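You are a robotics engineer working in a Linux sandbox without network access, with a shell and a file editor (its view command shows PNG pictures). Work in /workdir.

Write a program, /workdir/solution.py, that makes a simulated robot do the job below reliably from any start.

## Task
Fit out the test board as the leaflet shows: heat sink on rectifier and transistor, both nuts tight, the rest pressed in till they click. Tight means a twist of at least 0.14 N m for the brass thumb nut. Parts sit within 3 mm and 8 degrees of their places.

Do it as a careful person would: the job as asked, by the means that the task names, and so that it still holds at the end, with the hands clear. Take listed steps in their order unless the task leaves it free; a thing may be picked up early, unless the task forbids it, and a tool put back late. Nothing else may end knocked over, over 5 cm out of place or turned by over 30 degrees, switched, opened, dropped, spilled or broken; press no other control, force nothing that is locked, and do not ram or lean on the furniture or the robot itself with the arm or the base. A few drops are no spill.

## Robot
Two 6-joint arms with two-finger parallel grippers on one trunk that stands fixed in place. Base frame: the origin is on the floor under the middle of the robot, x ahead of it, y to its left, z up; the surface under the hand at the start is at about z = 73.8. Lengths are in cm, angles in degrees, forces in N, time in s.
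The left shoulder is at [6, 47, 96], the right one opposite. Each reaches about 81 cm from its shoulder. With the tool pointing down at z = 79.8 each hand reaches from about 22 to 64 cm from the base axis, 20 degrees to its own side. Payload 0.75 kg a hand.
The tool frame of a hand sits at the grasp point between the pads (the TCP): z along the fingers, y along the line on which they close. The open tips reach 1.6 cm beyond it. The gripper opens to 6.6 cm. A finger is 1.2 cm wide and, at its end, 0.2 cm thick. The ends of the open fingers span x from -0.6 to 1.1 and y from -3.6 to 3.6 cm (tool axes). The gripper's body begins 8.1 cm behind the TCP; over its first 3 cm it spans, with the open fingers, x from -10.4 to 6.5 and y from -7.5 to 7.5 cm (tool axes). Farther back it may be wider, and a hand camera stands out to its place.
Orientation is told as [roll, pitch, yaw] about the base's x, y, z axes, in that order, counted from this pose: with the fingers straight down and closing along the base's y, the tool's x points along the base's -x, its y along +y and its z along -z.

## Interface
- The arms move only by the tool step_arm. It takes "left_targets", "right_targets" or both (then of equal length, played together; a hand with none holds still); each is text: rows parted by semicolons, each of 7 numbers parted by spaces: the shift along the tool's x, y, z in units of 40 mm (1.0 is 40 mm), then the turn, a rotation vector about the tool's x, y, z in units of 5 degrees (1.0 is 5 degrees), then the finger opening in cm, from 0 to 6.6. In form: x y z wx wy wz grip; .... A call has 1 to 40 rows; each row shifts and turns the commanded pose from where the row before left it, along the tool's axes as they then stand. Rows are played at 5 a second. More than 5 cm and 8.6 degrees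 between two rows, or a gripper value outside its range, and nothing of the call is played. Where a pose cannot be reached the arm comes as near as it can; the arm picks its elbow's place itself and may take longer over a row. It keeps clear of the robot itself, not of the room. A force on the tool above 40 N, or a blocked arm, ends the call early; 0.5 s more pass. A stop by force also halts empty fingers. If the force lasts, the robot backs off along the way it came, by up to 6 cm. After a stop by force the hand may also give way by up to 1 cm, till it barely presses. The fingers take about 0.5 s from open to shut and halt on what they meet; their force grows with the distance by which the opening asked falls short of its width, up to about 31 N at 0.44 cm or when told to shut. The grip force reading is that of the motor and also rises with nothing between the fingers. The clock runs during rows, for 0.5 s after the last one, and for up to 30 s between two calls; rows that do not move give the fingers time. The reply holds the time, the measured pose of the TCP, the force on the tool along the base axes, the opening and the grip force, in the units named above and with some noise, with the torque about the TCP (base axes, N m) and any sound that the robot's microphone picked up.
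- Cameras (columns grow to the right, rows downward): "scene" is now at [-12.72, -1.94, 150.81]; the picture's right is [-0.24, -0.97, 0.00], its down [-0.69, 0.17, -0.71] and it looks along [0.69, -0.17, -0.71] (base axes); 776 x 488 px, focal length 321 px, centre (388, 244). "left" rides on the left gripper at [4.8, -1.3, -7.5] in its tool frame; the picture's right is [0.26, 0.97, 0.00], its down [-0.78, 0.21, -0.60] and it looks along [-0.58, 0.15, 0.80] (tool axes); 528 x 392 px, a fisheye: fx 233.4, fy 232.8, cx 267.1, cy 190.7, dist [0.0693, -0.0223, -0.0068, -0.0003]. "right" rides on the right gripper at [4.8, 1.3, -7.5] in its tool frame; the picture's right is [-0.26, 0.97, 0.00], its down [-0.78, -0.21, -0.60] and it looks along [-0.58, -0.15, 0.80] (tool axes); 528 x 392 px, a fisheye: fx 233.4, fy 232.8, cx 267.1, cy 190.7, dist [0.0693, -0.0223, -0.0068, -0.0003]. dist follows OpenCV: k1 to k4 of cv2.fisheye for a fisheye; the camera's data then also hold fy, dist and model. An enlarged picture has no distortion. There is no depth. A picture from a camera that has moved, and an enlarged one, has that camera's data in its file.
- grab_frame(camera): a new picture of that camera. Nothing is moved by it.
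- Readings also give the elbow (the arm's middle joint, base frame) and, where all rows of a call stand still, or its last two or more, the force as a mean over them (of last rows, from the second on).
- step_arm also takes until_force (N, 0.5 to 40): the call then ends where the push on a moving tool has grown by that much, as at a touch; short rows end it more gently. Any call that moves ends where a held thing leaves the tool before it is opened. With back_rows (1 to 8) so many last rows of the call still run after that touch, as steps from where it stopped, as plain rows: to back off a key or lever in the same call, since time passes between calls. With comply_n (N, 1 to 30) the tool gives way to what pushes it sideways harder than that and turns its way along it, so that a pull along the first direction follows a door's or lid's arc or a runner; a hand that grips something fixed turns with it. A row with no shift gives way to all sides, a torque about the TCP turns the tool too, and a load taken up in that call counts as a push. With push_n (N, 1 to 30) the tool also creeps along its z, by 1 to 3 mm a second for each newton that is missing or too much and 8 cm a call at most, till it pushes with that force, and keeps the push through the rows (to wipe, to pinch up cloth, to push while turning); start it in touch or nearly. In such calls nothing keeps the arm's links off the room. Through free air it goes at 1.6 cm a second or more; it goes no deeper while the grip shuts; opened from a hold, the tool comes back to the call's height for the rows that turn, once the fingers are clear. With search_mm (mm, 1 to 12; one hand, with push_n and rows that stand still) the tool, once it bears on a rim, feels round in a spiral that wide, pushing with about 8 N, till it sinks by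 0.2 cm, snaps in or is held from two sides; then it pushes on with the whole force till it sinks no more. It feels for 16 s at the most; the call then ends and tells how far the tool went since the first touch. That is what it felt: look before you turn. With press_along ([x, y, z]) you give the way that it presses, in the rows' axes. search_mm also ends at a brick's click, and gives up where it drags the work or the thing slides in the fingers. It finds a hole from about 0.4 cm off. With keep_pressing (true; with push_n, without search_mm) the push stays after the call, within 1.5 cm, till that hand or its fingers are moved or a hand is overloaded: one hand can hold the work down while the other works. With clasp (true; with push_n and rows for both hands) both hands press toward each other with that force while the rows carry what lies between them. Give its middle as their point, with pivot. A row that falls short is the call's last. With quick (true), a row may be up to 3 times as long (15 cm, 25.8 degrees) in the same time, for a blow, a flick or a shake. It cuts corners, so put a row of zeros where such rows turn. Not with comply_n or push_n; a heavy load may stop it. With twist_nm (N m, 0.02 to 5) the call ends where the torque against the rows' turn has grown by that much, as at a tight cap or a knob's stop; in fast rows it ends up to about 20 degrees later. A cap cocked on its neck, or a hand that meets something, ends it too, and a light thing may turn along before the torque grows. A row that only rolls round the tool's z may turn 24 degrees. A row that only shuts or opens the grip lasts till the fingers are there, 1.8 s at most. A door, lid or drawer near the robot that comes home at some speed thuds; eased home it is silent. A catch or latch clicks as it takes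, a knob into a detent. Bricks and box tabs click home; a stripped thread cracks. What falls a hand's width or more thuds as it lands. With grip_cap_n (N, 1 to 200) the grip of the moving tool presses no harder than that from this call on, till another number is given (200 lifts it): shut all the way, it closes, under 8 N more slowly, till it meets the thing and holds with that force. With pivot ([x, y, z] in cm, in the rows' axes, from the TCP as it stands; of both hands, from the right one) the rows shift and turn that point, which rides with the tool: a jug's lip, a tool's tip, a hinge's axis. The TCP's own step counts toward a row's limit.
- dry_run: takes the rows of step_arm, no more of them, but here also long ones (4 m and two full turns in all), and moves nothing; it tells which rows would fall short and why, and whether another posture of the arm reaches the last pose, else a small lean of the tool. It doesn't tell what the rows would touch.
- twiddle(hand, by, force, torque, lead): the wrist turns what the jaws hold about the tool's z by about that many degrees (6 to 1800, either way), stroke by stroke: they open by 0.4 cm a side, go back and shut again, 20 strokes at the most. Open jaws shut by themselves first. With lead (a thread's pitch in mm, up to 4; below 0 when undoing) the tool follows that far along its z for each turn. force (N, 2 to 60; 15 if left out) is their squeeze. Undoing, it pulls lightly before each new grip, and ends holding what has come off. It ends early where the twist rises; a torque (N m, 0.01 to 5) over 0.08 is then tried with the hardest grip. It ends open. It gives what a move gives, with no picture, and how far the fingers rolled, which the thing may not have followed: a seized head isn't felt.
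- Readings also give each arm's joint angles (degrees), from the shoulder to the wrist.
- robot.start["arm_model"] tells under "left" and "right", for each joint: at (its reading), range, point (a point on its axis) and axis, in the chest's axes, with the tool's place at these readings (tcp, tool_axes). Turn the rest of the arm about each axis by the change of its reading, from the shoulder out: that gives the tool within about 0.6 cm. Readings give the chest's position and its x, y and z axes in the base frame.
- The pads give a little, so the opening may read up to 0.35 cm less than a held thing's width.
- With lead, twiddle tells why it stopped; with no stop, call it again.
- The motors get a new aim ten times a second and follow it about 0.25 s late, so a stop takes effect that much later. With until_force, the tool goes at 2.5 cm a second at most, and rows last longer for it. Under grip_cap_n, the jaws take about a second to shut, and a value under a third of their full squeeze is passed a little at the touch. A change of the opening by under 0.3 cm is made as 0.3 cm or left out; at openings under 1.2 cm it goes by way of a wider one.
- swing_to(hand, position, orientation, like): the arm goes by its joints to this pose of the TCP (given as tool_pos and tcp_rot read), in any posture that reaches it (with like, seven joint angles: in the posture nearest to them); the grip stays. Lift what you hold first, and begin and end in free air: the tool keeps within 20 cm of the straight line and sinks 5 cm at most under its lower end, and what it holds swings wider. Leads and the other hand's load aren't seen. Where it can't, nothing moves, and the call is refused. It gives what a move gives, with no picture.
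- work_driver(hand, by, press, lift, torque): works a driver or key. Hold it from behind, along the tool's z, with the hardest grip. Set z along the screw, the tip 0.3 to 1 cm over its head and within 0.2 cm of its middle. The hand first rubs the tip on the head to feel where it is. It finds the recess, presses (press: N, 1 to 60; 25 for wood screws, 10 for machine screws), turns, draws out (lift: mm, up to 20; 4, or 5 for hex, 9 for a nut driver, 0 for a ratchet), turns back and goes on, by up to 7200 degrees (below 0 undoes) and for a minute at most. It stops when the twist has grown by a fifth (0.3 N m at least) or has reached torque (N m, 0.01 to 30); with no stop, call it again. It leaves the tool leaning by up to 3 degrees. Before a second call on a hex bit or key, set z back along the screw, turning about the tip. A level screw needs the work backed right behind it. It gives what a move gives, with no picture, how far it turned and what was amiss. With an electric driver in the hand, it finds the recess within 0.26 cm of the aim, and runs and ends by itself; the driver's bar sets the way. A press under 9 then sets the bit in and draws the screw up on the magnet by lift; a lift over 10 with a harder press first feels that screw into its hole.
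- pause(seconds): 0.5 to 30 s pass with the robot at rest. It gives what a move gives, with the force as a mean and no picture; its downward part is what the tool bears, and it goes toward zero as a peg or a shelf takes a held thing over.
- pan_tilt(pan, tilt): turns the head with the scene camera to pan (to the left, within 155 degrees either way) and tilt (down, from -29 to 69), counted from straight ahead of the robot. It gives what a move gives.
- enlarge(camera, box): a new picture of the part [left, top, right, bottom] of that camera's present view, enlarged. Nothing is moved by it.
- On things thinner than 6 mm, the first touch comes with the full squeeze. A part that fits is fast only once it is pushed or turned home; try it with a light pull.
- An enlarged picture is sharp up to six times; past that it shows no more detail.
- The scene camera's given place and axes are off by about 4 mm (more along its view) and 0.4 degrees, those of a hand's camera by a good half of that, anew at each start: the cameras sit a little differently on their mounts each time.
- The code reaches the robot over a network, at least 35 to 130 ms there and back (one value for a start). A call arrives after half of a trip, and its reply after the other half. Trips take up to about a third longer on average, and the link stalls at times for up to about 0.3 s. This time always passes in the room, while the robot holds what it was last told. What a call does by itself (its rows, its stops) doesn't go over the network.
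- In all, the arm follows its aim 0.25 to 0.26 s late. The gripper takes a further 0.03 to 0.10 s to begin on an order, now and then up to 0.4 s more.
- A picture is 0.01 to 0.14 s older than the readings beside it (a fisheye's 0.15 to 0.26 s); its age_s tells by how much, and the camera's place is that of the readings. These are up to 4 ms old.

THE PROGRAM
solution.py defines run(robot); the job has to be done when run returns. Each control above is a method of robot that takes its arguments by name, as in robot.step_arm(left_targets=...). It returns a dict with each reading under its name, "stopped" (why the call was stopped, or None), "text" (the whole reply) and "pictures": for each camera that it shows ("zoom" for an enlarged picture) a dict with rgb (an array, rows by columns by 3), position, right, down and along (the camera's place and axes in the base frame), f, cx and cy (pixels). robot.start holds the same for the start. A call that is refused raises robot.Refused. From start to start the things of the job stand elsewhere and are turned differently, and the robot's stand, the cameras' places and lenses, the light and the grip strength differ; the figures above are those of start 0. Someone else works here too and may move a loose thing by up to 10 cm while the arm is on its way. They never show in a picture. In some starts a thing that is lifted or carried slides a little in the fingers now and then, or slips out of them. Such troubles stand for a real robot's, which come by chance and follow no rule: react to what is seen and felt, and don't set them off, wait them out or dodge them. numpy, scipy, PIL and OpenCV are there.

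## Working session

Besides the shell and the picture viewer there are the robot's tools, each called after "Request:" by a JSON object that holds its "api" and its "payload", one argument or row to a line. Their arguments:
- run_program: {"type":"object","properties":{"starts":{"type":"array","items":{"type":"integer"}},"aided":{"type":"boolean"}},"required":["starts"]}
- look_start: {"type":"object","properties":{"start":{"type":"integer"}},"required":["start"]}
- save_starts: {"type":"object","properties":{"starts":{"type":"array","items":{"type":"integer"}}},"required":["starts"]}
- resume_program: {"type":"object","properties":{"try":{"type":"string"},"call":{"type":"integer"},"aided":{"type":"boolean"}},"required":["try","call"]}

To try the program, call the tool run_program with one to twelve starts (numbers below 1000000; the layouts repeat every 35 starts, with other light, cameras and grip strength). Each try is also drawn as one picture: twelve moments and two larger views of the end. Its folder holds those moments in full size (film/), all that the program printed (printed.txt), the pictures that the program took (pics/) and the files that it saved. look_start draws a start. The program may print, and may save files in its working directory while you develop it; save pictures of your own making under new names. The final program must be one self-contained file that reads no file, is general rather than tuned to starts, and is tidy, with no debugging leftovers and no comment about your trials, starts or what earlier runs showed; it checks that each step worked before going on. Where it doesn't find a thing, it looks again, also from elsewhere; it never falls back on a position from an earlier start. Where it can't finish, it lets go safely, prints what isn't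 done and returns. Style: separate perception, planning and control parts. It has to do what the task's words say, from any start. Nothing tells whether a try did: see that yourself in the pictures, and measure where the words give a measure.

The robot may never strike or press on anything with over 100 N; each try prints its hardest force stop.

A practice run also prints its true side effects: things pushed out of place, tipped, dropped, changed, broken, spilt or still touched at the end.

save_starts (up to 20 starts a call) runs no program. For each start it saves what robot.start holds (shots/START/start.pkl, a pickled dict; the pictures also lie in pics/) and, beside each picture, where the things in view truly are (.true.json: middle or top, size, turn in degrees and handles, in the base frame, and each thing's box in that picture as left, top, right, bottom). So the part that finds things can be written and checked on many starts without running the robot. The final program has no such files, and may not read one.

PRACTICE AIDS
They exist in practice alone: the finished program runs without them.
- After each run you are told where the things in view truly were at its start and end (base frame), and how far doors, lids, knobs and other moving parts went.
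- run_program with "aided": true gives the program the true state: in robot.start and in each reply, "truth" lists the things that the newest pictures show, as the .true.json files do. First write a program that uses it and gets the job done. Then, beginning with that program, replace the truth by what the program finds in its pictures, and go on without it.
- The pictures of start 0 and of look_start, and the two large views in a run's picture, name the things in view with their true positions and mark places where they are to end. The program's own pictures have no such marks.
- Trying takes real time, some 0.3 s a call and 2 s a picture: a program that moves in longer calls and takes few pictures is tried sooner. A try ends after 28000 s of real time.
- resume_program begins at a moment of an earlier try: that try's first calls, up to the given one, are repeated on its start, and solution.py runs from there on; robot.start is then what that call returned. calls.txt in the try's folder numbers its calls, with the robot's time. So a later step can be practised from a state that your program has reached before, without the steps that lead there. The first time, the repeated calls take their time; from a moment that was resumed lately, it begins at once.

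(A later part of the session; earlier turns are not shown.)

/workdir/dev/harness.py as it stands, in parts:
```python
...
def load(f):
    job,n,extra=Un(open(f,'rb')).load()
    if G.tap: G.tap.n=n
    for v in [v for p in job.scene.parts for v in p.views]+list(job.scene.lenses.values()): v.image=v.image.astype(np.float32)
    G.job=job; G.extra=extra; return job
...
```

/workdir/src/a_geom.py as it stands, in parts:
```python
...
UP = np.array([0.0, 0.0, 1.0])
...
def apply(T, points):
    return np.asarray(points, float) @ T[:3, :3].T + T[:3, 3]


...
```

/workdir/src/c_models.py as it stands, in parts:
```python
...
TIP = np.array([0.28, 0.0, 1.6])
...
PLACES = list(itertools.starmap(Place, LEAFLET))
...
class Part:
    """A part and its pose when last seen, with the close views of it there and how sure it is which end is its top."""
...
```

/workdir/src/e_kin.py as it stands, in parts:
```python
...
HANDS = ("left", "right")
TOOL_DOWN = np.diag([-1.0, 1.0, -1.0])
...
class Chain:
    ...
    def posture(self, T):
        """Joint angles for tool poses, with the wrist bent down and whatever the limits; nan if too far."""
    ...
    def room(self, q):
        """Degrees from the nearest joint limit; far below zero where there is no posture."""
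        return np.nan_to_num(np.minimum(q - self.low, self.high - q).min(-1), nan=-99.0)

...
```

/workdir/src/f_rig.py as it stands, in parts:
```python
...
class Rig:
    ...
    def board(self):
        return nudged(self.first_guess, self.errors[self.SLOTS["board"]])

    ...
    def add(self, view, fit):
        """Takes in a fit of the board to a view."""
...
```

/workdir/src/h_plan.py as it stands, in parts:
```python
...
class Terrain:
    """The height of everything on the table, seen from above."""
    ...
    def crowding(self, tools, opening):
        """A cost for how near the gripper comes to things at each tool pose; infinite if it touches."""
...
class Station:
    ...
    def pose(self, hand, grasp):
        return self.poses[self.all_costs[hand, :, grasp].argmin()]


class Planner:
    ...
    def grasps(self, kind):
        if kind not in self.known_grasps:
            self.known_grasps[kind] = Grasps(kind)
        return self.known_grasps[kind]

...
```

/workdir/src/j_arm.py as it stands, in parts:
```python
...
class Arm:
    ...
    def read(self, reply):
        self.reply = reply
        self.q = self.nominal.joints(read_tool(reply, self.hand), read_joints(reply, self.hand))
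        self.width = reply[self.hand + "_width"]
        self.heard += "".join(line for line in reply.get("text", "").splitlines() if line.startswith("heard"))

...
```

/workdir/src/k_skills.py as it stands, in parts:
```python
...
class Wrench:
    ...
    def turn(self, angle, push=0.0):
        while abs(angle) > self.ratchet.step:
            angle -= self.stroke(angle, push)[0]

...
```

```bash
cd /workdir; cat src/g_find.py; cat dev/lib.py dev/r5.py dev/x5.py dev/x6.py
```

```text
# =============================================================================================
# Perception: finding parts
# =============================================================================================

def ramp(value, low, high):
    return np.clip((value - low) / (high - low), 0, 1)


class Features:
    """Edge directions and colour likeness of a view, at a coarse scale around a point.

    lenience is the share of a match's score that doesn't depend on colour, which glare can spoil.
    """

    PIXELS_PER_CM, PAD = 16, 150

    def __init__(self, view, point, lenience=0.15):
        self.view, self.lenience = view, lenience
        self.zoom = min(1.0, self.PIXELS_PER_CM * norm(point - view.eye) / view.focal[0])
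        image = cv2.resize(view.image, None, fx=self.zoom, fy=self.zoom, interpolation=cv2.INTER_AREA)
        tones = np.log(image + 25.0)
        gx, gy = (cv2.Sobel(tones, cv2.CV_32F, dx, 1 - dx, scale=1 / 8) for dx in (1, 0))
        xx, yy, xy = (cv2.GaussianBlur(product.sum(2), (0, 0), 1.0) for product in (gx * gx, gy * gy, gx * gy))
        self.stride = image.shape[1] + 2 * self.PAD
        edges = (xx - yy + 2j * xy) / (xx + yy + 0.02 ** 2)
        self.edges, self.busy = self.padded(edges), self.padded(cv2.blur(np.abs(edges) ** 2, (71, 71)))
        self.hue, saturation, self.value = cv2.split(cv2.cvtColor(image, cv2.COLOR_RGB2HSV))
        self.saturation = saturation * self.value / (self.value + 15)
        self.likenesses = {}

    def padded(self, image):
        return np.pad(image, self.PAD).ravel()

    def likeness(self, colour):
        """How well each pixel could be of that colour, in whatever light."""
        if colour not in self.likenesses:
            hue, saturation, value = cv2.cvtColor(np.float32([[colour]]), cv2.COLOR_RGB2HSV)[0, 0]
            if saturation > 0.2:
                like = np.exp(-0.5 * (wrapped(self.hue - hue) / 13) ** 2) * ramp(self.saturation / saturation, 0.3, 0.7)
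            else:
                like = ramp(self.value, 150, 95) if value < 100 else ramp(self.value, 45, 90)
                like = like * ramp(self.saturation, 0.35, 0.2)
            self.likenesses[colour] = self.padded(like.astype(np.float32))
        return self.likenesses[colour]

    def places(self, points):
        """Where points lie in the padded maps."""
        pixels = np.clip(self.view.project(points), 0, self.view.size - 1)
        return np.rint((pixels + 0.5) * self.zoom - 0.5 + self.PAD).astype(int) @ (1, self.stride)

    def match(self, kind, T, centres):
        """How well a part turned like T, with its middle at each of the centres, explains the picture."""
        view, centre = self.view, apply(T, kind.middle)
        eye, origin = apply(inverse(T), view.eye), view.project(centre)
        bases = self.places(centres)

        def gathered(image, points):
            offsets = np.rint((view.project(points) - origin) * self.zoom).clip(2 - self.PAD, self.PAD - 2)
            return image[(offsets.astype(int) @ (1, self.stride))[:, None] + bases]

        index, points, across, outline = kind.coarse.seen_from(eye)
        points = apply(T, points)
        free = view.unblocked(points)
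        if free.sum() < 8:
            return np.zeros(len(centres))
        index, points, across, outline = index[free], points[free], across[free], outline[free]
        along = (view.project(points + 0.01 * kind.coarse.tangents[index] @ T[:3, :3].T) - view.project(points))
        along = along @ (1, -1j)
        weights = kind.coarse.lengths[index] * np.abs(along) * np.where(outline, 1.0, 0.5)
        phases = -along ** 2 / np.maximum(np.abs(along), 1e-9) ** 2
        edges = ((weights * phases / weights.sum()).astype(np.complex64) @ gathered(self.edges, points)).real
        inside, count = 0.0, 1e-6
        for colour, spots in kind.coloured_spots(eye):
            spots = apply(T, spots)
            likes = gathered(self.likeness(colour), spots[view.unblocked(spots)])
            inside, count = inside + likes.sum(0), count + len(likes)
        ring = (points + 0.25 * across @ T[:3, :3].T)[outline][::2]
        outside = gathered(self.likeness(kind.colour), ring).sum(0) / max(len(ring), 1)
        colouring = self.lenience + (1 - self.lenience) * inside / count
        return np.maximum(edges, 0) * colouring * (1 - kind.bleed * outside)


def grid(reach, step, axes=np.eye(3)[:2]):
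    """Shifts within a square around nothing, along two axes."""
    steps = np.arange(-round(reach / step), round(reach / step) + 1) * step
    return np.array(list(itertools.product(steps, repeat=2))) @ axes


def best_matches(features, kind, poses, shifts, count=1, apart=0.4):
    """The best among shifted copies of some poses, with their scores; no two lie close together."""
    centres = apply(poses[0], kind.middle) + shifts
    scores = np.array([features.match(kind, T, apply(T, kind.middle) + shifts) for T in poses])
    best, found = scores.max(0), []
    while len(found) < count and best.max() > 0:
        i = best.argmax()
        found.append((shifted(poses[scores[:, i].argmax()], shifts[i]), best[i]))
        best[np.linalg.norm(centres - centres[i], axis=1) < apart] = 0
    return found


def turned(T, point, axis, angles):
    """Copies of a pose turned about a line through a point."""
    return [pose(None, point) @ pose(from_rotvec(axis * angle)) @ shifted(T, -point) for angle in angles]


def marking(features, kind, T, normal):
    """Evidence that a face of a part bears print or a lid: from -1 (plain) over 0 (not seen well) to 1."""
    view, axis = features.view, int(np.abs(normal).argmax())
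    spans = kind.size * ((0.75, 0.55, 0.6) if kind.folds else (0.45, 0.45, 0.45))
    steps = [np.arange(-span / 2, span / 2, 0.04) for span in np.delete(spans, axis)]
    plane = np.stack(np.meshgrid(*steps), -1) @ np.delete(np.eye(3), axis, 0)
    points = apply(T, plane + kind.middle + normal * kind.size / 2)
    ray = view.eye - points.mean((0, 1))
    facing = unit(ray) @ T[:3, :3] @ normal
    if facing < 0.15 or view.shows(points[::3, ::3].reshape(-1, 3)).mean() < 0.9:
        return 0.0
    sharpness = ramp(facing * view.focal[0] / norm(ray), 4, 14) * ramp(facing, 0.15, 0.4)
    colours = sample(view.image, view.project(points))
    if kind.lid:
        paleness = (colours.min(-1) + 10) / (colours.max(-1) + 10)
        return float(sharpness * np.clip((paleness.mean() - 0.62) / 0.12, -1, 1))
    tones = cv2.GaussianBlur(np.log(colours + 25.0), (0, 0), 0.8)
    texture = np.sqrt(((tones - cv2.GaussianBlur(tones, (0, 0), 4.0)) ** 2).mean())
    return float(sharpness * np.clip((texture - 0.027) / 0.012, -1, 1))


class Sighting:
    """A part fitted to a picture, turned so that the end with the mark is its top.

    sureness tells how clearly the picture shows which end that is.
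    """

    def __init__(self, features, kind, fit):
        self.kind, self.pose, self.support = kind, fit.pose, fit.support
        self.centre = apply(fit.pose, kind.middle)
        self.merit = features.match(kind, fit.pose, self.centre[None])[0] * fit.support
        self.sureness = 0.0 if kind.marked else 9.0
        if kind.marked and self.merit > 0.1:
            self.sureness = marking(features, kind, fit.pose, UP) - marking(features, kind, fit.pose, -UP)
            if self.sureness < 0:
                self.pose, self.sureness = fit.pose @ kind.upended, -self.sureness
            if kind.folds:
                sides = max(marking(features, kind, fit.pose, np.array([0.0, k, 0.0])) for k in (-1, 1))
                self.merit *= 1 - 0.4 * max(sides, 0.0)
            self.merit *= 1 - 0.4 * min(self.sureness, 1.0) * (self.pose[2, 2] < -0.7)
        elif kind.name == "nut" and self.pose[2, 2] < 0:
            self.pose = fit.pose @ kind.upended


def refined(features, kind, T, reach=0.4, rise=0.12):
    """The sighting of a part that lies near T, in about the same way."""
    poses = turned(T, apply(T, kind.middle), UP, (0, -4, 4, -8, 8))
    starts = [start for start, _ in best_matches(features, kind, poses, grid(reach, 0.08), 2, 0.25)] or [T]
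    fits = [fit_shape([features.view], kind.shape, start, (1, 1, rise, 3, 3, 8), (0.25, 0.18, 0.12, 0.08, 0.05),
                      pivot=apply(start, kind.middle)) for start in starts]
    return max((Sighting(features, kind, fit) for fit in fits), key=lambda sighting: sighting.merit)


def candidates(features, kind, spots, height, anyhow):
    """Rough poses, with their scores, at which a part may rest on a level top near some spots."""
    centres = np.c_[spots, np.full(len(spots), height + kind.size.min() / 2)]
    likeness = features.likeness(kind.colour)
    keep = np.max([likeness[features.places(centres + by)] for by in grid(0.5, 0.5)[::2]], 0) > 0.5
    keep &= features.busy[features.places(centres)] > 0.05
    if not keep.any():
        return []
    anchor = centres[keep].mean(0)
    poses = [shifted(T, np.r_[anchor[:2], height]) for T, usual in WAYS_TO_LIE[kind] if usual or anyhow]
    return best_matches(features, kind, poses, centres[keep] - anchor, 3, 1.5)


def search_area(pictures, kind, low, high, allowed, height, anyhow, count=6):
    """The best sightings of a kind of part in the features of some pictures, at allowed spots between two corners."""
    found = []
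    for window in itertools.product(*(np.array_split(np.arange(a, b, 0.22), math.ceil((b - a) / 10))
                                      for a, b in zip(low, high))):
        spots = np.stack(np.meshgrid(*window), -1).reshape(-1, 2)
        spots = spots[allowed(spots)]
        above = np.c_[spots, np.full(len(spots), height + 1.0)]
        features = max(pictures, key=lambda f: sum(f.view.shows(above[::23], border).sum() for border in (5, 25, 50)))
        spots = spots[features.view.shows(above, 8)]
        if len(spots):
            found += [(score, T, features) for T, score in candidates(features, kind, spots, height, anyhow)]
    sightings, tried = [], []
    for score, T, features in sorted(found, key=lambda entry: -entry[0]):
        centre = apply(T, kind.middle)
        if score > 0.15 and len(tried) < count and all(norm(centre - other) > 1.2 for other in tried):
            tried.append(centre)
            sightings.append(refined(features, kind, T))
    return sightings


def examined(features, kind, T, height, thorough):
    """The best sighting near a pose in a close view; thorough also tries other ways to lie, and leaning."""
    best, centre = refined(features, kind, T, 1.0), apply(T, kind.middle)
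    if not thorough:
        return best
    ways = {}
    for way, _ in WAYS_TO_LIE[kind]:
        ways.setdefault(tuple(np.round(way[2, :3], 2)), []).append(shifted(way, np.r_[centre[:2], height]))
    for poses in ways.values():
        for start, _ in best_matches(features, kind, poses, grid(1.6, 0.16)):
            other = refined(features, kind, start, 0.2)
            best = other if other.merit > 1.1 * best.merit else best
    if best.support < 0.85:
        leaning = [T for heading in range(0, 180, 30) for T in
                   turned(best.pose, best.centre, turn("z", heading)[0], (-16, -8, 8, 16))]
        leaning = [shifted(T, UP * (height - apply(T, kind.corners)[:, 2].min())) for T in leaning]
        for start, _ in best_matches(features, kind, leaning, grid(0.8, 0.08), 2, 0.2):
            other = refined(features, kind, start, 0.2, 0.3)
            best = other if other.merit > 1.15 * best.merit else best
    return best


def found_in_hand(view, kind, grip):
    """The fit of a held part, searched around the pose it had; the view and the poses are told in the tool's frame."""
    def fitted(start):
        return fit_shape([view], kind.shape, start, (0.12, 0.2, 0.12, 0.6, 2.5, 1.5), pivot=TIP)

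    best = fitted(grip)
    if best.support < 0.75:
        features = Features(view, apply(grip, kind.middle), 0.5)
        poses = turned(grip, TIP, np.eye(3)[1], range(-40, 41, 4))
        for start, _ in best_matches(features, kind, poses, grid(0.9, 0.06, np.eye(3)[[0, 2]]), 3, 0.3):
            other = fitted(start)
            best = other if other.support > best.support + 0.1 else best
    return best
import glob,os,pickle,json,time
for _f in sorted(glob.glob("/workdir/src/*.py"))+["/workdir/dev/harness.py"]:
    exec(compile(open(_f).read(),_f,'exec'))
np.set_printoptions(suppress=True,linewidth=200)
def draw(view,items,sc=2,crop=None):
    im=cv2.resize(np.clip(view.image,0,255).astype(np.uint8),None,fx=sc,fy=sc,interpolation=cv2.INTER_CUBIC)
    for shape,T,col in items:
        i,p,a,o=shape.seen_from(apply(inverse(T),view.eye))
        w=apply(T,p); w=w[view.shows(w)] if len(w) else w
        for u,v in (view.project(w)+0.5)*sc-0.5: cv2.circle(im,(int(u*16),int(v*16)),12,col,-1,cv2.LINE_AA,4)
    return im
def savim(im,f='/workdir/pics/m.png'): cv2.imwrite(f,np.ascontiguousarray(im[...,::-1]))
def tile(ims,cols,size=None):
    if size: ims=[cv2.resize(m,size,interpolation=cv2.INTER_AREA) for m in ims]
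    h=max(m.shape[0] for m in ims); w=max(m.shape[1] for m in ims)
    W=np.zeros((h*((len(ims)+cols-1)//cols),w*cols,3),np.uint8)
    for i,m in enumerate(ims): W[(i//cols)*h:(i//cols)*h+m.shape[0],(i%cols)*w:(i%cols)*w+m.shape[1]]=m
    return W
def Q(r,h): return np.delete(np.array(r[h+'_joint angles'],float),2)
NAMES={'bridge rectifier':'rectifier','power transistor':'transistor','long heat sink':'heat sink','choke coil':'choke','black box capacitor':'black capacitor','grey box capacitor':'grey capacitor','small transformer':'transformer','yellow box capacitor':'yellow capacitor','plug-in relay':'relay','blue can capacitor':'blue can','purple can capacitor':'purple can','fuse carrier':'fuse carrier','control card':'control card','round buzzer':'buzzer','brass thumb nut':'nut'}
def true_pose(x,sign=1):
    k=KINDS[NAMES[x['name']]]; R=turn('z',x['yaw'])@turn('x',sign*x['tilt'])
    return k,pose(R,np.array(x['centre'])-R@k.middle)
def loadrig(s):
    rig=Rig(pickle.load(open(f'/workdir/shots/{s}/start.pkl','rb'))); rig.errors,rig.first_guess=pickle.load(open(f'/workdir/dev/rig{s}.pkl','rb'))
    rig.errors=np.r_[rig.errors,np.zeros(42-len(rig.errors))]; rig.correct_chains()
    return rig
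STARTS=[0,1,2,3,7,8,10,11,14,16]
def loadrun(d,cp='cal2'):
    c=pickle.load(open(f'/workdir/runs/{d}/{cp}.pkl','rb')); rig=Rig(c['start']); rig.errors,rig.first_guess,rig.sightings=c['rig']
    rig.errors=np.r_[rig.errors,np.zeros(42-len(rig.errors))]; rig.correct_chains()
    return rig,c
def mkview(rig,rec):
    tag,h,pic,q,w,now=rec; v=rig.view(pic,h,q)
    if h!='scene':
        T=rig.chains[h].forward(v.reading); v.blockers=[(T@pose(None,[0,k*w/2,0]),FINGERS[k],.12) for k in (1,-1)]
    return v
def loadviews(d): return pickle.load(open(f'/workdir/runs/{d}/views.pkl','rb'))
exec(open('/workdir/dev/lib.py').read())
import sys
os.chdir('/tmp'); out=[]
def note(*a,**k): out.append(' '.join(map(str,a[2:])))
for s in map(int,sys.argv[1:]):
    st=pickle.load(open(f'/workdir/shots/{s}/start.pkl','rb')); rig=Rig(st)
    rig.first_guess=search_board(rig.view(st['pictures']['scene'],'scene'),pose(turn('z',-90),[52,5,BOARD_HEIGHT]),(20,14),range(-9,10,3))
    tr={}
    for c in ('scene','left','right'):
        for x in json.load(open(f'/workdir/shots/{s}/pics/000_{c}.true.json'))['things']: tr[x['name'],tuple(x['centre'])]=x
    parts=[Part(*true_pose(x)) for x in tr.values() if x['name'] in NAMES]
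    for p in parts: p.pose=p.kind.levelled(p.pose)
    pl=Planner(rig); print(s,rig.board[:3,3]); todo=list(PLACES)
    while todo:
        t=time.time(); place=pl.next_place([p for p in todo if p.step==todo[0].step],[p for p in parts if p.place]); todo.remove(place); t1=time.time()-t
        c=[p for p in parts if p.kind is place.kind and not p.place]; goal=rig.board@place.pose
        if not c: parts.append(Part(place.kind,goal)); parts[-1].place=place; continue
        p=c[0]; out.clear(); t=time.time()
        for n in range(4):
            try: x=pl.first_transfer(p,goal,[o for o in parts if o is not p])
            except Mishap: out.append('NONE'); break
            p.pose=x.end
            if x.final: break
        p.pose=goal; p.place=place
        print('  ',place.kind.name[:9].ljust(9),'%.1f+%.1fs'%(t1,time.time()-t),' | '.join(out))
def run(robot):
    job=begin(robot,'026_start14/cp122.pkl'); w=job.worker; place=PLACES[3]
    part=w.hold.part; job.scene.look('right',np.array([30,-44,74.]),2)
    w.release(.9); part.place=place; W=Wrench(w,part,place); tot=0
    def look():
        t=W.look(); job.scene.look('scene',part.centre,5); job.scene.look('left',part.centre,4); note('LOOK',tot,'h %.3f tipped %.3f'%(W.height,t),truth(part)); return t
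    look()
    for k in range(3):
        W.turn(600,2*(k==0)); tot+=600; look()
    checkpoint(job,W)
    for k in range(12):
        W.turn(80); tot+=80
        if look()>.2: break
    checkpoint(job,W)
    for k in range(4):
        W.turn(-32); tot-=32
        if look()<.04: break
    W.leave(); checkpoint(job)
    place=PLACES[4]; part=job.part_for(place); w.inspect(part)
    tr=job.planner.first_transfer(part,job.rig.board@place.pose,job.scene.others(part)); w.pick(part,tr)
    w.start_nut(place,inverse(job.rig.board)@tr.end); part.place=place; W=Wrench(w,part,place); tot=0; look()
    for k in range(3):
        W.turn(600,2*(k==0)); tot+=600; look()
    checkpoint(job,W)
def run(robot):
    job=begin(robot,'029_start14/cp351.pkl'); w=job.worker; W=G.extra
    def zoom(W):
        o='left' if W.arm.hand=='right' else 'right'
        job.scene.look(o,job.arms[o].tool[:3,3]-UP*30,2); job.scene.look('scene',W.nut.centre,5); job.scene.look(W.arm.hand,W.nut.centre,4)
    zoom(W)
    for t in (.1,.07,.05,.1,.1,.1,.1,.14,.17,.2,.23,.26,.3,.35):
        note('twist',t); W.stroke(132 if G.tap.n<372 else 48,twist_nm=t)
```

View /workdir/start0/pics/000_scene.png

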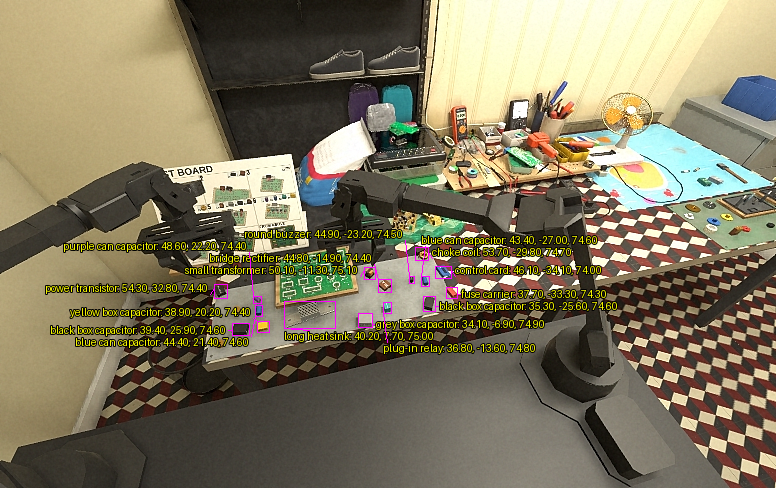

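```bash
cd /workdir; ls runs | tail -12; grep -v "seen\| board " runs/031_start14/log.txt | cut -c1-200 | tail -40; echo; grep -v "seen\| board " runs/030_start14/log.txt | cut -c1-200 | tail -60
```

```text
021_start14
022_start14
023_start14
024_start14
025_start14
025_start2
026_start14
027_start14
028_start14
029_start14
030_start14
031_start14
354 twist 0.1
358 stroke miss [-0.08 -0.12 -0.06] end [-0.11  0.14  0.05  0.01 -0.36  0.41] w 1.94 Mz 0.15 g 33.4 h 0.200 
359 twist 0.07
364 stroke miss [-0.12 -0.10 -0.21] end [-0.06  0.10 -0.11  0.15 -0.16  0.64] w 1.94 Mz 0.09 g 32.9 h 0.170 
365 twist 0.05
369 stroke miss [-0.00 -0.06  0.13] end [-0.03  0.13  0.12 -0.27 -0.24  0.12] w 1.98 Mz 0.08 g 32.8 h 0.141 
370 twist 0.1
374 stroke miss [-0.05  0.02  0.17] end [ 0.00  0.10  0.19 -0.11 -0.37  0.30] w 1.94 Mz 0.11 g 33.0 h 0.112 
375 twist 0.1
378 stroke miss [-0.11 -0.15 -0.15] end [-0.12  0.04 -0.10 -0.41 -0.15  0.40] w 1.94 Mz 0.13 g 32.9 h 0.082 
379 twist 0.1
382 stroke miss [-0.02  0.04 -0.00] end [ 0.06  0.09  0.06 -0.08 -0.44  0.63] w 1.94 Mz 0.23 g 33.0 h 0.072 
383 twist 0.1
386 stroke miss [0.04 0.03 0.06] end [ 0.13  0.10  0.11 -0.01 -0.24  0.48] w 1.98 Mz 0.16 g 33.0 h 0.061 
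387 twist 0.14
390 stroke miss [0.11 0.11 0.08] end [ 0.12  0.10  0.10 -0.01 -0.64  0.54] w 1.98 Mz 0.3 g 32.7 h 0.050 
391 twist 0.17
396 stroke miss [-0.04 -0.05 -0.32] end [ 0.10  0.09  0.02 -0.04 -0.30  0.61] w 1.98 Mz 0.3 g 32.9 h 0.040 
397 twist 0.2
400 stroke miss [0.06 0.17 0.07] end [ 0.14  0.12  0.07 -0.13 -0.33  0.73] w 1.94 Mz 0.3 g 33.2 h 0.029 
401 twist 0.23
404 stroke miss [ 0.06  0.02 -0.07] end [ 0.01  0.07 -0.04 -0.16 -0.36  0.70] w 1.94 Mz 0.39 g 33.1 h 0.018 
405 twist 0.26
409 stroke miss [ 0.06 -0.02 -0.23] end [ 0.04  0.10 -0.20 -0.48 -0.10  0.76] w 1.94 Mz 0.31 g 32.7 h 0.008 
410 twist 0.3
413 stroke miss [0.06 0.11 0.06] end [ 0.20  0.14  0.08 -0.26 -0.49  0.57] w 1.94 Mz 0.28 g 33.2 h 0.000 
414 twist 0.35
417 stroke miss [-0.03  0.14 -0.17] end [ 0.07  0.11 -0.11 -0.31 -0.11  0.80] w 1.94 Mz 0.28 g 33.2 h 0.000 

357 stroke miss [ 0.02 -0.02  0.10] end [-0.02  0.12  0.12 -0.10 -0.18  0.48] w 1.94 Mz 0.14 g 33.4 h 0.200  0.14] yaw 154 tilt 0
360 stroke miss [-0.16 -0.08 -0.13] end [-0.05  0.09  0.02  0.04 -0.42  0.26] w 1.94 Mz 0.12 g 33.1 h 0.170  0.14] yaw 23 tilt 0
365 stroke miss [ 0.02  0.05 -0.37] end [-0.08  0.12 -0.49 -0.01  0.08  0.46] w 1.98 Mz 0.14 g 33.0 h 0.141  0.14] yaw -113 tilt 0
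368 stroke miss [-0.04 -0.05  0.16] end [-0.04  0.12  0.16 -0.13 -0.20  0.35] w 1.94 Mz 0.11 g 32.5 h 0.112  0.14] yaw 115 tilt 0
371 stroke miss [-0.08 -0.13  0.13] end [-0.15  0.00  0.15 -0.50 -0.01  0.08] w 1.94 Mz 0.15 g 32.6 h 0.082  0.04] yaw 75 tilt 0
375 stroke miss [-0.15 -0.04 -0.12] end [-0.04  0.03 -0.08 -0.12 -0.15  0.66] w 1.94 Mz 0.31 g 33.2 h 0.073  0.04] yaw 45 tilt 0
378 stroke miss [ 0.02 -0.01  0.19] end [ 0.12  0.13  0.20 -0.09 -0.53  0.43] w 1.94 Mz 0.33 g 33.0 h 0.065  0.04] yaw 22 tilt 0
382 stroke miss [0.08 0.13 0.18] end [ 0.05  0.07  0.19 -0.15 -0.39  0.80] w 1.94 Mz 0.31 g 32.6 h 0.056  0.04] yaw 19 tilt 0
385 stroke miss [-0.06  0.05  0.06] end [-0.01  0.05  0.11 -0.18 -0.11  0.62] w 1.94 Mz 0.27 g 33.1 h 0.047  0.04] yaw 18 tilt 0
388 stroke miss [-0.06 -0.00  0.08] end [-0.01  0.05  0.08 -0.11 -0.39  0.63] w 1.94 Mz 0.33 g 33.1 h 0.038  0.04] yaw 17 tilt 0
391 stroke miss [0.02 0.10 0.13] end [ 0.09  0.10  0.14 -0.08 -0.30  0.64] w 1.94 Mz 0.3 g 32.8 h 0.029  0.04] yaw 15 tilt 0
394 stroke miss [-0.02  0.00  0.09] end [ 0.06  0.07  0.12 -0.24 -0.29  0.60] w 1.94 Mz 0.25 g 32.8 h 0.020  0.04] yaw 15 tilt 0
398 stroke miss [ 0.13  0.07 -0.06] end [-0.04  0.04 -0.06  0.02 -0.09  0.82] w 1.94 Mz 0.24 g 32.7 h 0.011  0.04] yaw 14 tilt 0
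403 stroke miss [0.01 0.19 0.55] end [-0.83  0.45 -0.25 -0.37  0.64  0.71] w 1.67 Mz 0.08 g 32.9 h 0.002  0.04] yaw 6 tilt 0
408 stroke miss [ 0.02  0.09 -0.45] end [-0.80  0.41 -0.29 -0.41  0.44  0.70] w 1.71 Mz 0.05 g 32.6 h 0.000  0.04] yaw 5 tilt 0
411 LOOK 0.1524629655972175 0.23507184496922195
412 CHECKPOINT clock 948 cpu 1 ['nut', 'heat ']
412 ratchet left 340.0 lean 0
421 stroke miss [0.06 0.07 0.03] end [ 0.04 -0.02  0.04 -0.11 -0.04  0.30] w 1.98 Mz 0.27 g 33.4 h 0.103  0.04] yaw 180 tilt 0
424 stroke miss [-0.08 -0.10 -0.06] end [ 0.05 -0.01 -0.07 -0.00  0.12  0.46] w 1.98 Mz 0.3 g 33.5 h 0.094  0.04] yaw 180 tilt 0
427 stroke miss [-0.07  0.15 -0.10] end [ 0.03  0.01 -0.08 -0.18 -0.02  0.58] w 1.98 Mz 0.25 g 33.5 h 0.085  0.04] yaw 179 tilt 0
430 stroke miss [-0.00 -0.04 -0.01] end [ 0.08 -0.06  0.01 -0.09  0.04  0.19] w 1.98 Mz 0.23 g 32.7 h 0.076  0.04] yaw 179 tilt 0
433 stroke miss [ 0.05 -0.06  0.03] end [ 0.04 -0.01  0.02 -0.02  0.10  0.26] w 1.98 Mz 0.29 g 33.0 h 0.067  0.04] yaw 179 tilt 0
436 stroke miss [-0.01  0.16 -0.03] end [ 0.04  0.00 -0.01 -0.20  0.09  0.60] w 1.98 Mz 0.34 g 33.0 h 0.058  0.04] yaw 178 tilt 0
441 stroke miss [-0.02  0.12 -0.28] end [ 0.02  0.05 -0.17 -0.01  0.43  0.78] w 1.98 Mz 0.36 g 33.2 h 0.049  0.04] yaw 178 tilt 0
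444 stroke miss [-0.06  0.00 -0.09] end [ 0.10 -0.09  0.06 -0.13 -0.05  0.49] w 1.98 Mz 0.28 g 32.9 h 0.040  0.04] yaw 178 tilt 0
447 LOOK -0.13145283788148387 0.045393751186683984
448 ratchet right 132.0 lean 20
459 stroke miss [0.01 0.01 0.25] end [-0.05  0.02  0.03  0.09 -0.10  0.05] w 1.94 Mz 0.24 g 33.2 h 0.235  0.04] yaw 5 tilt 0
463 stroke miss [-0.09  0.13  0.13] end [ 0.12  0.10  0.17  0.10 -0.48 -0.13] w 1.94 Mz 0.02 g 32.7 h 0.226  0.04] yaw 5 tilt 0
466 stroke miss [ 0.04 -0.15  0.10] end [ 0.07  0.07  0.16 -0.12 -0.24  0.07] w 1.94 Mz 0.06 g 33.0 h 0.217  0.04] yaw 5 tilt 0
469 LOOK -0.09690349590728065 0.3727340527162182
470 CHECKPOINT clock 1070 cpu 3 ['nut', 'heat ']
```

```bash
cd /workdir; cat runs/030_start14/printed.txt | tail -30; cat runs/030_start14/calls.txt | tail -5; cat src/f_rig.py; cat src/d_view.py
```

```text
466 1065.5 s step_arm
467 1066.7 s step_arm
468 1066.9 s enlarge
469 1067.0 s enlarge
470 1069.6 s step_arm


# =============================================================================================
# Perception: calibration of arms and cameras against the board
# =============================================================================================

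def read_joints(reply, hand):
    return np.delete(np.array(reply[hand + "_joint angles"], float), 2)


def read_tool(reply, hand):
    return tool_pose(reply[hand + "_tool_pos"], reply[hand + "_tcp_rot"])


class Rig:
    """The board's pose and the errors of joint zeros and camera mounts that explain all views of it."""

    SLOTS = {"board": slice(0, 6), "scene": slice(6, 12), "left": slice(12, 18), "right": slice(18, 24)}
    ZEROS = {"left": slice(24, 30), "right": slice(30, 36)}
    BASES = {"left": slice(36, 39), "right": slice(39, 42)}
    SPREAD = np.r_[5, 5, 0.02, 0.02, 0.02, 5, [0.3] * 3, [0.3] * 3, [0.13, 0.13, 0.13, 0.2, 0.2, 0.2] * 2,
                   [1.0, 0.6, 0.7, 3.0, 3.0, 3.0] * 2, [0.1] * 6]
    SLACK = np.array([0.04, 0.05, 0.06, 0.15, 0.15, 0.3])

    def __init__(self, start):
        chest = np.array(start["chest position"], float)
        self.nominal = {hand: Chain(start["arm_model"][hand], chest) for hand in HANDS}
        self.chains = {hand: Chain(start["arm_model"][hand], chest) for hand in HANDS}
        self.mounts = {hand: pose(read_tool(start, hand)[:3, :3].T @ camera_pose(start["pictures"][hand])[:3, :3],
                                  CAMERA_PLACES[hand]) for hand in HANDS}
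        self.errors = np.zeros(len(self.SPREAD))
        self.first_guess = None
        self.sightings = []

    @property
    def board(self):
        return nudged(self.first_guess, self.errors[self.SLOTS["board"]])

    def mount(self, hand):
        return nudged(self.mounts[hand], self.errors[self.SLOTS[hand]])

    def camera(self, name, reading):
        """True pose of a camera."""
        if name == "scene":
            return reading @ nudged(np.eye(4), self.errors[self.SLOTS["scene"]])
        return self.chains[name].forward(reading) @ self.mount(name)

    def view(self, picture, name, joints=None):
        """A picture as a view from where the camera truly is; a hand's camera needs its arm's joint readings."""
        view = View(picture, name, joints)
        view.pose = self.camera(name, view.reading)
        return view

    def add(self, view, fit):
        """Takes in a fit of the board to a view."""
        spread = np.linalg.inv(0.15 * fit.information + np.eye(6) * 1e-3)
        spread += np.diag([0.015, 0.015, 0.015, 0.06, 0.06, 0.04]) ** 2
        if view.camera != "scene":
            slack = self.chains[view.camera].jacobian(view.reading, fit.pose[:3, 3]) * self.SLACK
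            spread += slack @ slack.T
        whiten = np.linalg.inv(np.linalg.cholesky(spread))
        self.sightings.append((view.camera, view.reading, inverse(view.pose) @ fit.pose, whiten))

    def misfit(self, sighting):
        """Whitened disagreement of a sighting with the estimate, and its change with each error."""
        name, reading, relative, whiten = sighting
        camera = self.camera(name, reading)
        seen = camera @ relative
        slope = np.zeros((6, len(self.SPREAD)))
        slope[:, self.SLOTS["board"]] = -np.eye(6)
        axes = reading[:3, :3] if name == "scene" else self.chains[name].forward(reading)[:3, :3]
        swing = np.radians(np.cross(axes.T, seen[:3, 3] - camera[:3, 3])).T
        slope[:, self.SLOTS[name]] = np.block([[axes, swing], [np.zeros((3, 3)), axes]])
        if name != "scene":
            slope[:, self.ZEROS[name]] = self.chains[name].jacobian(reading, seen[:3, 3])
            slope[:3, self.BASES[name]] = np.eye(3)
        return whiten @ difference(seen, self.board), whiten @ slope

    def solve(self, rounds=4):
        """Updates the estimate; sightings that disagree with the rest count for little."""
        for count in range(rounds):
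            normal, pull = np.diag(self.SPREAD ** -2.0), -self.errors / self.SPREAD ** 2
            for miss, slope in map(self.misfit, self.sightings):
                trust = 1.0 if count == 0 and len(self.sightings) < 12 else 1 / (1 + miss @ miss / 30)
                normal += trust * slope.T @ slope
                pull -= trust * slope.T @ miss
            self.errors += np.linalg.solve(normal, pull)
            self.correct_chains()

    def correct_chains(self):
        for hand, chain in self.chains.items():
            chain.zeros = self.errors[self.ZEROS[hand]]
            chain.shoulder = self.nominal[hand].shoulder + self.errors[self.BASES[hand]]


def rectified(view, T, size, scale):
    """What a view shows of the plane z = 0 of a frame, around its origin, and where it shows it."""
    xs, ys = np.meshgrid(*[(np.arange(round(length * scale)) - round(length * scale) / 2) / scale for length in size])
    points = apply(T, np.stack([xs, ys, np.zeros_like(xs)], -1))
    shown = view.shows(points[::4, ::4].reshape(-1, 3)).reshape(points[::4, ::4].shape[:2])
    return sample(view.image, view.project(points)), cv2.resize(shown.astype(np.float32), xs.shape[::-1])


def search_board(view, T, leeway, angles):
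    """Slides and turns the pattern of white socket walls on green to where it best matches a view."""
    scale, size = 8, np.array([24.0, 20.0])
    image, shown = rectified(view, shifted(T, UP * 0.5), size + 2 * np.asarray(leeway), scale)
    red, green, blue = np.ascontiguousarray(image.transpose(2, 0, 1))
    thin = np.clip(cv2.morphologyEx(red, cv2.MORPH_TOPHAT, np.ones((7, 7))) / 100, 0, 1)
    walls = thin * shown * cv2.dilate(((green > 1.3 * red) & (green > 1.1 * blue)).astype(np.uint8), np.ones((7, 7)))
    walls = cv2.GaussianBlur(walls, (0, 0), 1.5) - cv2.GaussianBlur(walls, (0, 0), 6)
    best = None
    for angle in angles:
        pattern = np.zeros((size[::-1] * scale).astype(int), np.float32)
        for place in SOCKETS:
            corners = (place.rim(0.17, 0.0) @ turn("z", angle).T)[:, :2] + size / 2
            cv2.polylines(pattern, [np.int32(corners * scale * 16)], True, 1, 2, cv2.LINE_8, 4)
        _, score, _, at = cv2.minMaxLoc(cv2.matchTemplate(walls, pattern, cv2.TM_CCORR))
        if best is None or score > best[0]:
            best = score, angle, np.array(at) / scale - leeway
    return T @ pose(turn("z", best[1]), (*best[2], 0.0))

# =============================================================================================
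# Perception: pictures, and fitting a shape's edges to them
# =============================================================================================

def sample(image, pixels):
    """Interpolated colours at an array of (column, row) places."""
    flat = np.asarray(pixels, np.float32).reshape(-1, 2)
    count = len(flat)
    flat = np.vstack([flat, np.zeros((-count % 256 + 256 * (count == 0), 2), np.float32)]).reshape(-1, 256, 2)
    values = cv2.remap(image, flat, None, cv2.INTER_LINEAR, borderMode=cv2.BORDER_REPLICATE)
    return values.reshape(-1, *image.shape[2:])[:count].reshape(*np.shape(pixels)[:-1], *image.shape[2:])


def camera_pose(picture):
    left, _, right = np.linalg.svd(np.column_stack([picture[k] for k in ("right", "down", "along")]))
    return pose(left @ right, picture["position"])


class View:
    """A picture with its lens and the camera's pose, and the bodies known to stand in its way.

    reading is what the robot told of that pose: joint angles for a hand, the pose itself for the head.
    """

    def __init__(self, picture, camera="scene", reading=None):
        self.image = cv2.GaussianBlur(picture["rgb"].astype(np.float32), (0, 0), 0.7)
        self.pose = camera_pose(picture)
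        self.camera, self.reading = camera, self.pose if reading is None else reading
        self.focal = np.array([picture["f"], picture.get("fy", picture["f"])], float)
        self.centre = np.array([picture["cx"], picture["cy"]], float) - 0.5
        self.bend = np.array(picture["dist"], float) if picture.get("model") == "fisheye" else None
        self.size = np.array(self.image.shape[1::-1])
        self.blockers = []

    @property
    def eye(self):
        return self.pose[:3, 3]

    def within(self, frame):
        """The same view, told in another frame."""
        other, back = copy.copy(self), inverse(frame)
        other.pose = back @ self.pose
        other.blockers = [(back @ T, solids, grow) for T, solids, grow in self.blockers]
        return other

    def behind(self, bodies, point, radius):
        """The same view with those of some more bodies in its way that may hide a ball around a point.

        Each body is given by its pose, its solids and a margin.
        """
        other, ray = copy.copy(self), unit(point - self.eye)
        other.blockers, distance = list(self.blockers), norm(point - self.eye)
        for T, solids, grow in bodies:
            offsets = apply(T, [solid.middle for solid in solids]) - self.eye
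            along = np.clip(offsets @ ray, 0, distance)
            gaps = np.linalg.norm(offsets - along[:, None] * ray, axis=1) - radius * along / distance
            near = [solid for solid, gap in zip(solids, gaps) if gap < solid.reach + grow]
            other.blockers += [(T, near, grow)] if near else []
        return other

    def project(self, points):
        local = (np.asarray(points, float) - self.eye) @ self.pose[:3, :3]
        if self.bend is None:
            return self.centre + self.focal * local[..., :2] / np.maximum(local[..., 2:], 1e-3)
        off = np.maximum(np.linalg.norm(local[..., :2], axis=-1, keepdims=True), 1e-9)
        angle = np.minimum(np.arctan2(off, local[..., 2:]), 1.45)
        angle = angle * np.polyval(np.r_[self.bend[::-1], 1.0], angle ** 2)
        return self.centre + self.focal * local[..., :2] / off * angle

    def shows(self, points, border=3):
        """Which points fall inside the picture with no known body in front."""
        points = np.atleast_2d(points)
        pixels = self.project(points)
        inside = ((pixels > border) & (pixels < self.size - 1 - border)).all(1)
        inside &= unit(points - self.eye) @ self.pose[:3, 2] > (0.2 if self.bend is None else 0.6)
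        inside[inside] = self.unblocked(points[inside])
        return inside

    def unblocked(self, points):
        free = np.ones(len(points), bool)
        for T, solids, grow in self.blockers:
            back = inverse(T)
            local, eye = apply(back, points), apply(back, self.eye)
            for solid in solids:
                free[free] = ~solid.hides(local[free], eye, -grow)
        return free


class EdgeSearch:
    """Colour steps found across the edges that a shape, at a given pose, would show in a view."""

    def __init__(self, view, shape, T, reach):
        index, points, across, outline = shape.seen_from(apply(inverse(T), view.eye))
        world = apply(T, points)
        keep = view.shows(world) if len(world) else np.zeros(0, bool)
        self.view, self.index, self.points, self.outline = view, index[keep], points[keep], outline[keep]
        world, across = world[keep], across[keep] @ T[:3, :3].T
        self.pixels = view.project(world)
        along = (view.project(world + 0.01 * shape.tangents[self.index] @ T[:3, :3].T) - self.pixels) / 0.01
        outward = (view.project(world + 0.01 * across) - self.pixels) / 0.01
        self.normals = unit(along)[:, ::-1] * [1, -1]
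        self.scale = (self.normals * outward).sum(1)
        self.normals *= np.where(self.scale < 0, -1.0, 1.0)[:, None]
        self.scale = np.maximum(np.abs(self.scale), 1.0)
        self.lengths = shape.lengths[self.index] * np.linalg.norm(along, axis=1) / self.scale
        self.blur = shape.radii[self.index] * np.where(self.outline, 0.25, 0.6)
        self.stride = np.maximum(0.7, self.scale * reach / 18)
        self.offsets = np.arange(-21, 22) * self.stride[:, None]
        line = self.pixels[:, None] + self.offsets[..., None] * self.normals[:, None]
        side = unit(along)[:, None] * np.clip(0.04 * self.scale, 0.8, 3.0)[:, None, None]
        self.colours = sum(sample(view.image, line + k * side) for k in (-1, 0, 1)) / 3
        tones = np.log(self.colours + 25.0)
        steps = np.zeros_like(tones)
        steps[:, 2:-2] = (tones[:, :-4] + 2 * tones[:, 1:-3] - 2 * tones[:, 3:-1] - tones[:, 4:]) / 3
        self.strength = np.linalg.norm(steps, axis=2)
        graded = shape.graded[self.index]
        drop = np.zeros_like(self.strength)
        drop[:, 1:-1] = (self.colours[:, :-2, 0] - self.colours[:, 2:, 0]) / 160
        self.strength[graded] = np.maximum(drop[graded], 0)

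    def nearest(self, reach):
        """For each point the offset (pixels) of the likeliest step, and how clear it is (0 to 1)."""
        s = self.strength
        peak = np.zeros_like(s, bool)
        peak[:, 3:-3] = (s[:, 3:-3] >= s[:, 2:-4]) & (s[:, 3:-3] > s[:, 4:-2])
        width = np.maximum(self.scale * reach * 0.6, 1.0)[:, None]
        merit = peak * s / (s + 0.15) * np.exp(-0.5 * (self.offsets / width) ** 2)
        rows, best = np.arange(len(s)), np.clip(merit.argmax(1), 1, s.shape[1] - 2)
        a, b, c = s[rows, best - 1], s[rows, best], s[rows, best + 1]
        fraction = np.clip(0.5 * (a - c) / np.minimum(a - 2 * b + c, -1e-6), -0.5, 0.5)
        clear = (merit[rows, best] > 0) * b ** 2 / (b ** 2 + 0.06 ** 2)
        return self.offsets[rows, best] + fraction * self.stride, clear


class Fit:
    """A pose fitted to pictures: support is the share of the visible edge length that was found."""

    def __init__(self, T, prior, support=0.0, length=0.0, information=np.zeros((6, 6))):
        self.pose, self.support, self.length, self.information = T, support, length, information
        self.covariance = np.linalg.inv(prior + 0.3 * information)


def fit_shape(views, shape, T, spread, reaches=(0.3, 0.2, 0.12, 0.08, 0.05, 0.05), expected=None, pivot=None):
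    """Moves a shape till its edges lie on colour steps.

    spread holds the six standard deviations (cm, degrees) by which the pose may differ from the
    expected one, turning about a pivot; reaches are the widths searched, round by round.
    """
    expected = T if expected is None else expected
    at_pivot = np.eye(6)
    if pivot is not None:
        at_pivot[:3, 3:] = np.radians(np.cross(np.eye(3), pivot - expected[:3, 3])).T
    prior = at_pivot.T @ np.diag(1.0 / np.asarray(spread, float) ** 2) @ at_pivot
    result = Fit(T, prior)
    for reach in reaches:
        found = []
        for view in views:
            search = EdgeSearch(view, shape, T, reach)
            offset, clear = search.nearest(reach)
            found.append((search, search.pixels + offset[:, None] * search.normals, clear))
        length = sum(search.lengths.sum() for search, _, _ in found)
        if length < 0.5:
            return Fit(T, prior)
        for _ in range(3):
            information, pull, support = np.zeros((6, 6)), np.zeros(6), 0.0
            for search, targets, clear in found:
                world = apply(T, search.points)
                pixels = search.view.project(world)
                miss = ((targets - pixels) * search.normals).sum(1) / search.scale
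                slope = np.column_stack([((search.view.project(world + 0.01 * axis) - pixels) * search.normals).sum(1)
                                         for axis in np.eye(3)]) / (0.01 * search.scale[:, None])
                rows = np.hstack([slope, np.radians(np.cross(world - T[:3, 3], slope))])
                noise = np.hypot(np.maximum(0.012, 0.35 / search.scale), search.blur)
                trust = clear * search.lengths / (1 + (miss / np.maximum(reach / 3, 1.5 * noise)) ** 2) ** 2
                information += rows.T @ (rows * (trust / noise ** 2)[:, None])
                pull += rows.T @ (trust / noise ** 2 * miss)
                support += (clear * search.lengths * (np.abs(miss) < np.maximum(0.045, 3 * noise))).sum()
            T = nudged(T, np.linalg.solve(information + prior, pull + prior @ difference(expected, T)))
        result = Fit(T, prior, support / length, length, information)
    return result
```

```bash
cd /workdir; cat > dev/r8.py <<'E'
exec(open('/workdir/dev/lib.py').read())
import sys
job=load('/workdir/runs/025_start2/cp66.pkl'); pl=job.planner; rig=job.rig
print(rig.board[:3,3], [rig.chains[h].zeros for h in HANDS])
for name,filled in (('rectifier',[]),('rectifier',['transistor']),('transistor',[]),('transistor',['rectifier'])):
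    place=[p for p in PLACES if p.kind.name==name][0]; kind=place.kind
    ter=Terrain(rig.board,[Part(p.kind,rig.board@p.pose) for p in PLACES if p.kind.name in filled])
    g=pl.grasps(kind); goal=rig.board@place.pose
    tools=(goal@kind.alike)[:,None]@g.tools
    print(name,filled)
    rows=[]
    for h in HANDS:
        ch=rig.chains[h]; room=ch.room(ch.posture(tools)); lean=np.degrees(np.arccos(-tools[...,2,2]))
        for i,j in zip(*np.nonzero((room>-3)&(lean<75))):
            c=ter.crowding(tools[i,j][None],min(6.6,g.widths[j]+.5))[0]
            if np.isfinite(c): rows.append((room[i,j],h,lean[i,j],g.widths[j],g.costs[j],c,math.degrees(math.atan2(tools[i,j,1,2],tools[i,j,0,2]))))
    rows.sort(reverse=True); seen=set()
    for r in rows:
        k=(r[1],round(r[3],1),round(r[4],1),round(r[6]))
        if k in seen: continue
        seen.add(k); print('  room %.1f %s lean %.0f w %.1f gc %.1f crowd %.2f head %.0f'%r)
E
OMP_NUM_THREADS=1 python3 dev/r8.py
```

```text
[58.87  0.44 75.56] [array([-2.03, -0.09, -0.19,  4.94, -0.37, -5.32]), array([ 0.64,  0.12,  0.09, -0.23, -3.78, -0.33])]
rectifier []
  room -0.1 left lean 55 w 2.8 gc 0.6 crowd 0.75 head 0
  room -2.3 left lean 55 w 2.8 gc 0.3 crowd 0.50 head 0
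rectifier ['transistor']
  room -0.1 left lean 55 w 2.8 gc 0.6 crowd 0.75 head 0
  room -2.3 left lean 55 w 2.8 gc 0.3 crowd 0.50 head 0
transistor []
  room 2.3 left lean 55 w 4.2 gc 1.5 crowd 0.50 head -33
  room 0.4 left lean 50 w 4.2 gc 1.2 crowd 1.15 head -33
transistor ['rectifier']
  room -2.9 left lean 45 w 4.2 gc 1.5 crowd 1.15 head -33
```

```bash
cd /workdir; cat > dev/r9.py <<'E'
exec(open('/workdir/dev/lib.py').read())
job=load('/workdir/runs/025_start2/cp66.pkl'); pl=job.planner; rig=job.rig
ch=rig.chains['left']; print(ch.shoulder,rig.nominal['left'].shoulder,ch.upper,ch.fore,ch.hand,ch.crank)
place=PLACES[0]; kind=place.kind
ter=Terrain(rig.board,[Part(PLACES[1].kind,rig.board@PLACES[1].pose)])
for off,hgt,up,yaw,tilt in ((.5,.95,0,0,0),(.35,.95,0,0,0),(.35,1.05,0,0,0),(.35,1.05,.15,0,0),(.35,1.05,.15,-3,0),(.35,1.05,.15,-3,6),(.35,1.05,0,-3,12)):
  for roll in (0,180):
    best=None
    for lean in np.arange(45,70,.5):
        rot=turn('y',-lean)@TOOL_DOWN@turn('z',roll)
        F=pose(turn('z',yaw),apply(rig.board,place.at)+UP*up)@pose(None,(1.4,0,0))@pose(turn('y',tilt))@pose(None,(-1.4,0,0))
        p=apply(F,(-1.4+off,0,hgt)); rot=turn('z',yaw)@rot
        T=pose(rot,p+(0.08+.22*math.sin(math.radians(lean))**4)*rot[:,2]-rot@TIP)
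        c=ter.crowding(T[None],3.3)[0]; r=ch.room(ch.posture(T))
        if np.isfinite(c): best=(r,lean,c)
    print(off,hgt,up,yaw,tilt,roll,np.array(best))
E
OMP_NUM_THREADS=1 python3 dev/r9.py; grep -n "plan\|peck\|sink\|arrive" runs/025_start2/log.txt
```

```text
[ 6.01 47.10 95.93] [ 6.00 47.00 95.99] 30.58618805931854 30.002848198129456 19.974631410867136 11.221487358972723
0.5 0.95 0 0 0 0 [ 0.27 56.50  0.75]
0.5 0.95 0 0 0 180 [ 0.28 54.50  0.75]
0.35 0.95 0 0 0 0 [ 0.59 56.50  0.75]
0.35 0.95 0 0 0 180 [ 0.61 54.50  0.75]
0.35 1.05 0 0 0 0 [ 0.73 57.00  0.50]
0.35 1.05 0 0 0 180 [ 0.75 55.00  0.50]
0.35 1.05 0.15 0 0 0 [ 0.92 58.00  0.50]
0.35 1.05 0.15 0 0 180 [ 0.96 55.50  0.50]
0.35 1.05 0.15 -3 0 0 [ 2.85 58.00  0.50]
0.35 1.05 0.15 -3 0 180 [ 2.91 55.00  0.50]
0.35 1.05 0.15 -3 6 0 [ 2.90 59.00  0.40]
0.35 1.05 0.15 -3 6 180 [ 2.85 52.00  0.40]
0.35 1.05 0 -3 12 0 [ 2.69 59.50  0.40]
0.35 1.05 0 -3 12 180 [ 2.34 50.00  0.40]
13:44 seen heat sink [44.16  1.79 74.81] 0.56 4.5
22:46 plan transistor left final cost 7.4 w 4.2 lean 51 50 room 21 1
24:51 arrive [-0.16 -0.11  0.00] [-0.03  0.05  0.12]
32:58  peck [0.24 0.38] -> [0.44 0.43] z 0.01 [-0.51 -0.09  0.66] true [0.60 0.50 0.44] yaw 90 tilt 0
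33:59  peck [0.00 0.00] -> [ 0.06 -0.25] z 0.01 [-0.77 -0.53  0.33] true [ 0.20 -0.20  0.44] yaw 90 tilt 1
34:60  peck [0.00 0.00] -> [0.19 0.10] z -0.01 [-0.49 -0.16  0.57] true [0.30 0.10 0.34] yaw 90 tilt 1
35:61  peck [-0.04  0.00] -> [-0.14  0.03] z -0.32 [-0.32 -0.23 -0.00] true [0.00 0.00 0.04] yaw 90 tilt 1
36:62  sink 2.5 [ 0.01 -0.01  0.03 -0.21 -0.28 -0.23]  true [0.00 0.00 0.04] yaw 90 tilt 1
54:76 seen heat sink [44.16  1.79 74.81] 0.56 4.5
```

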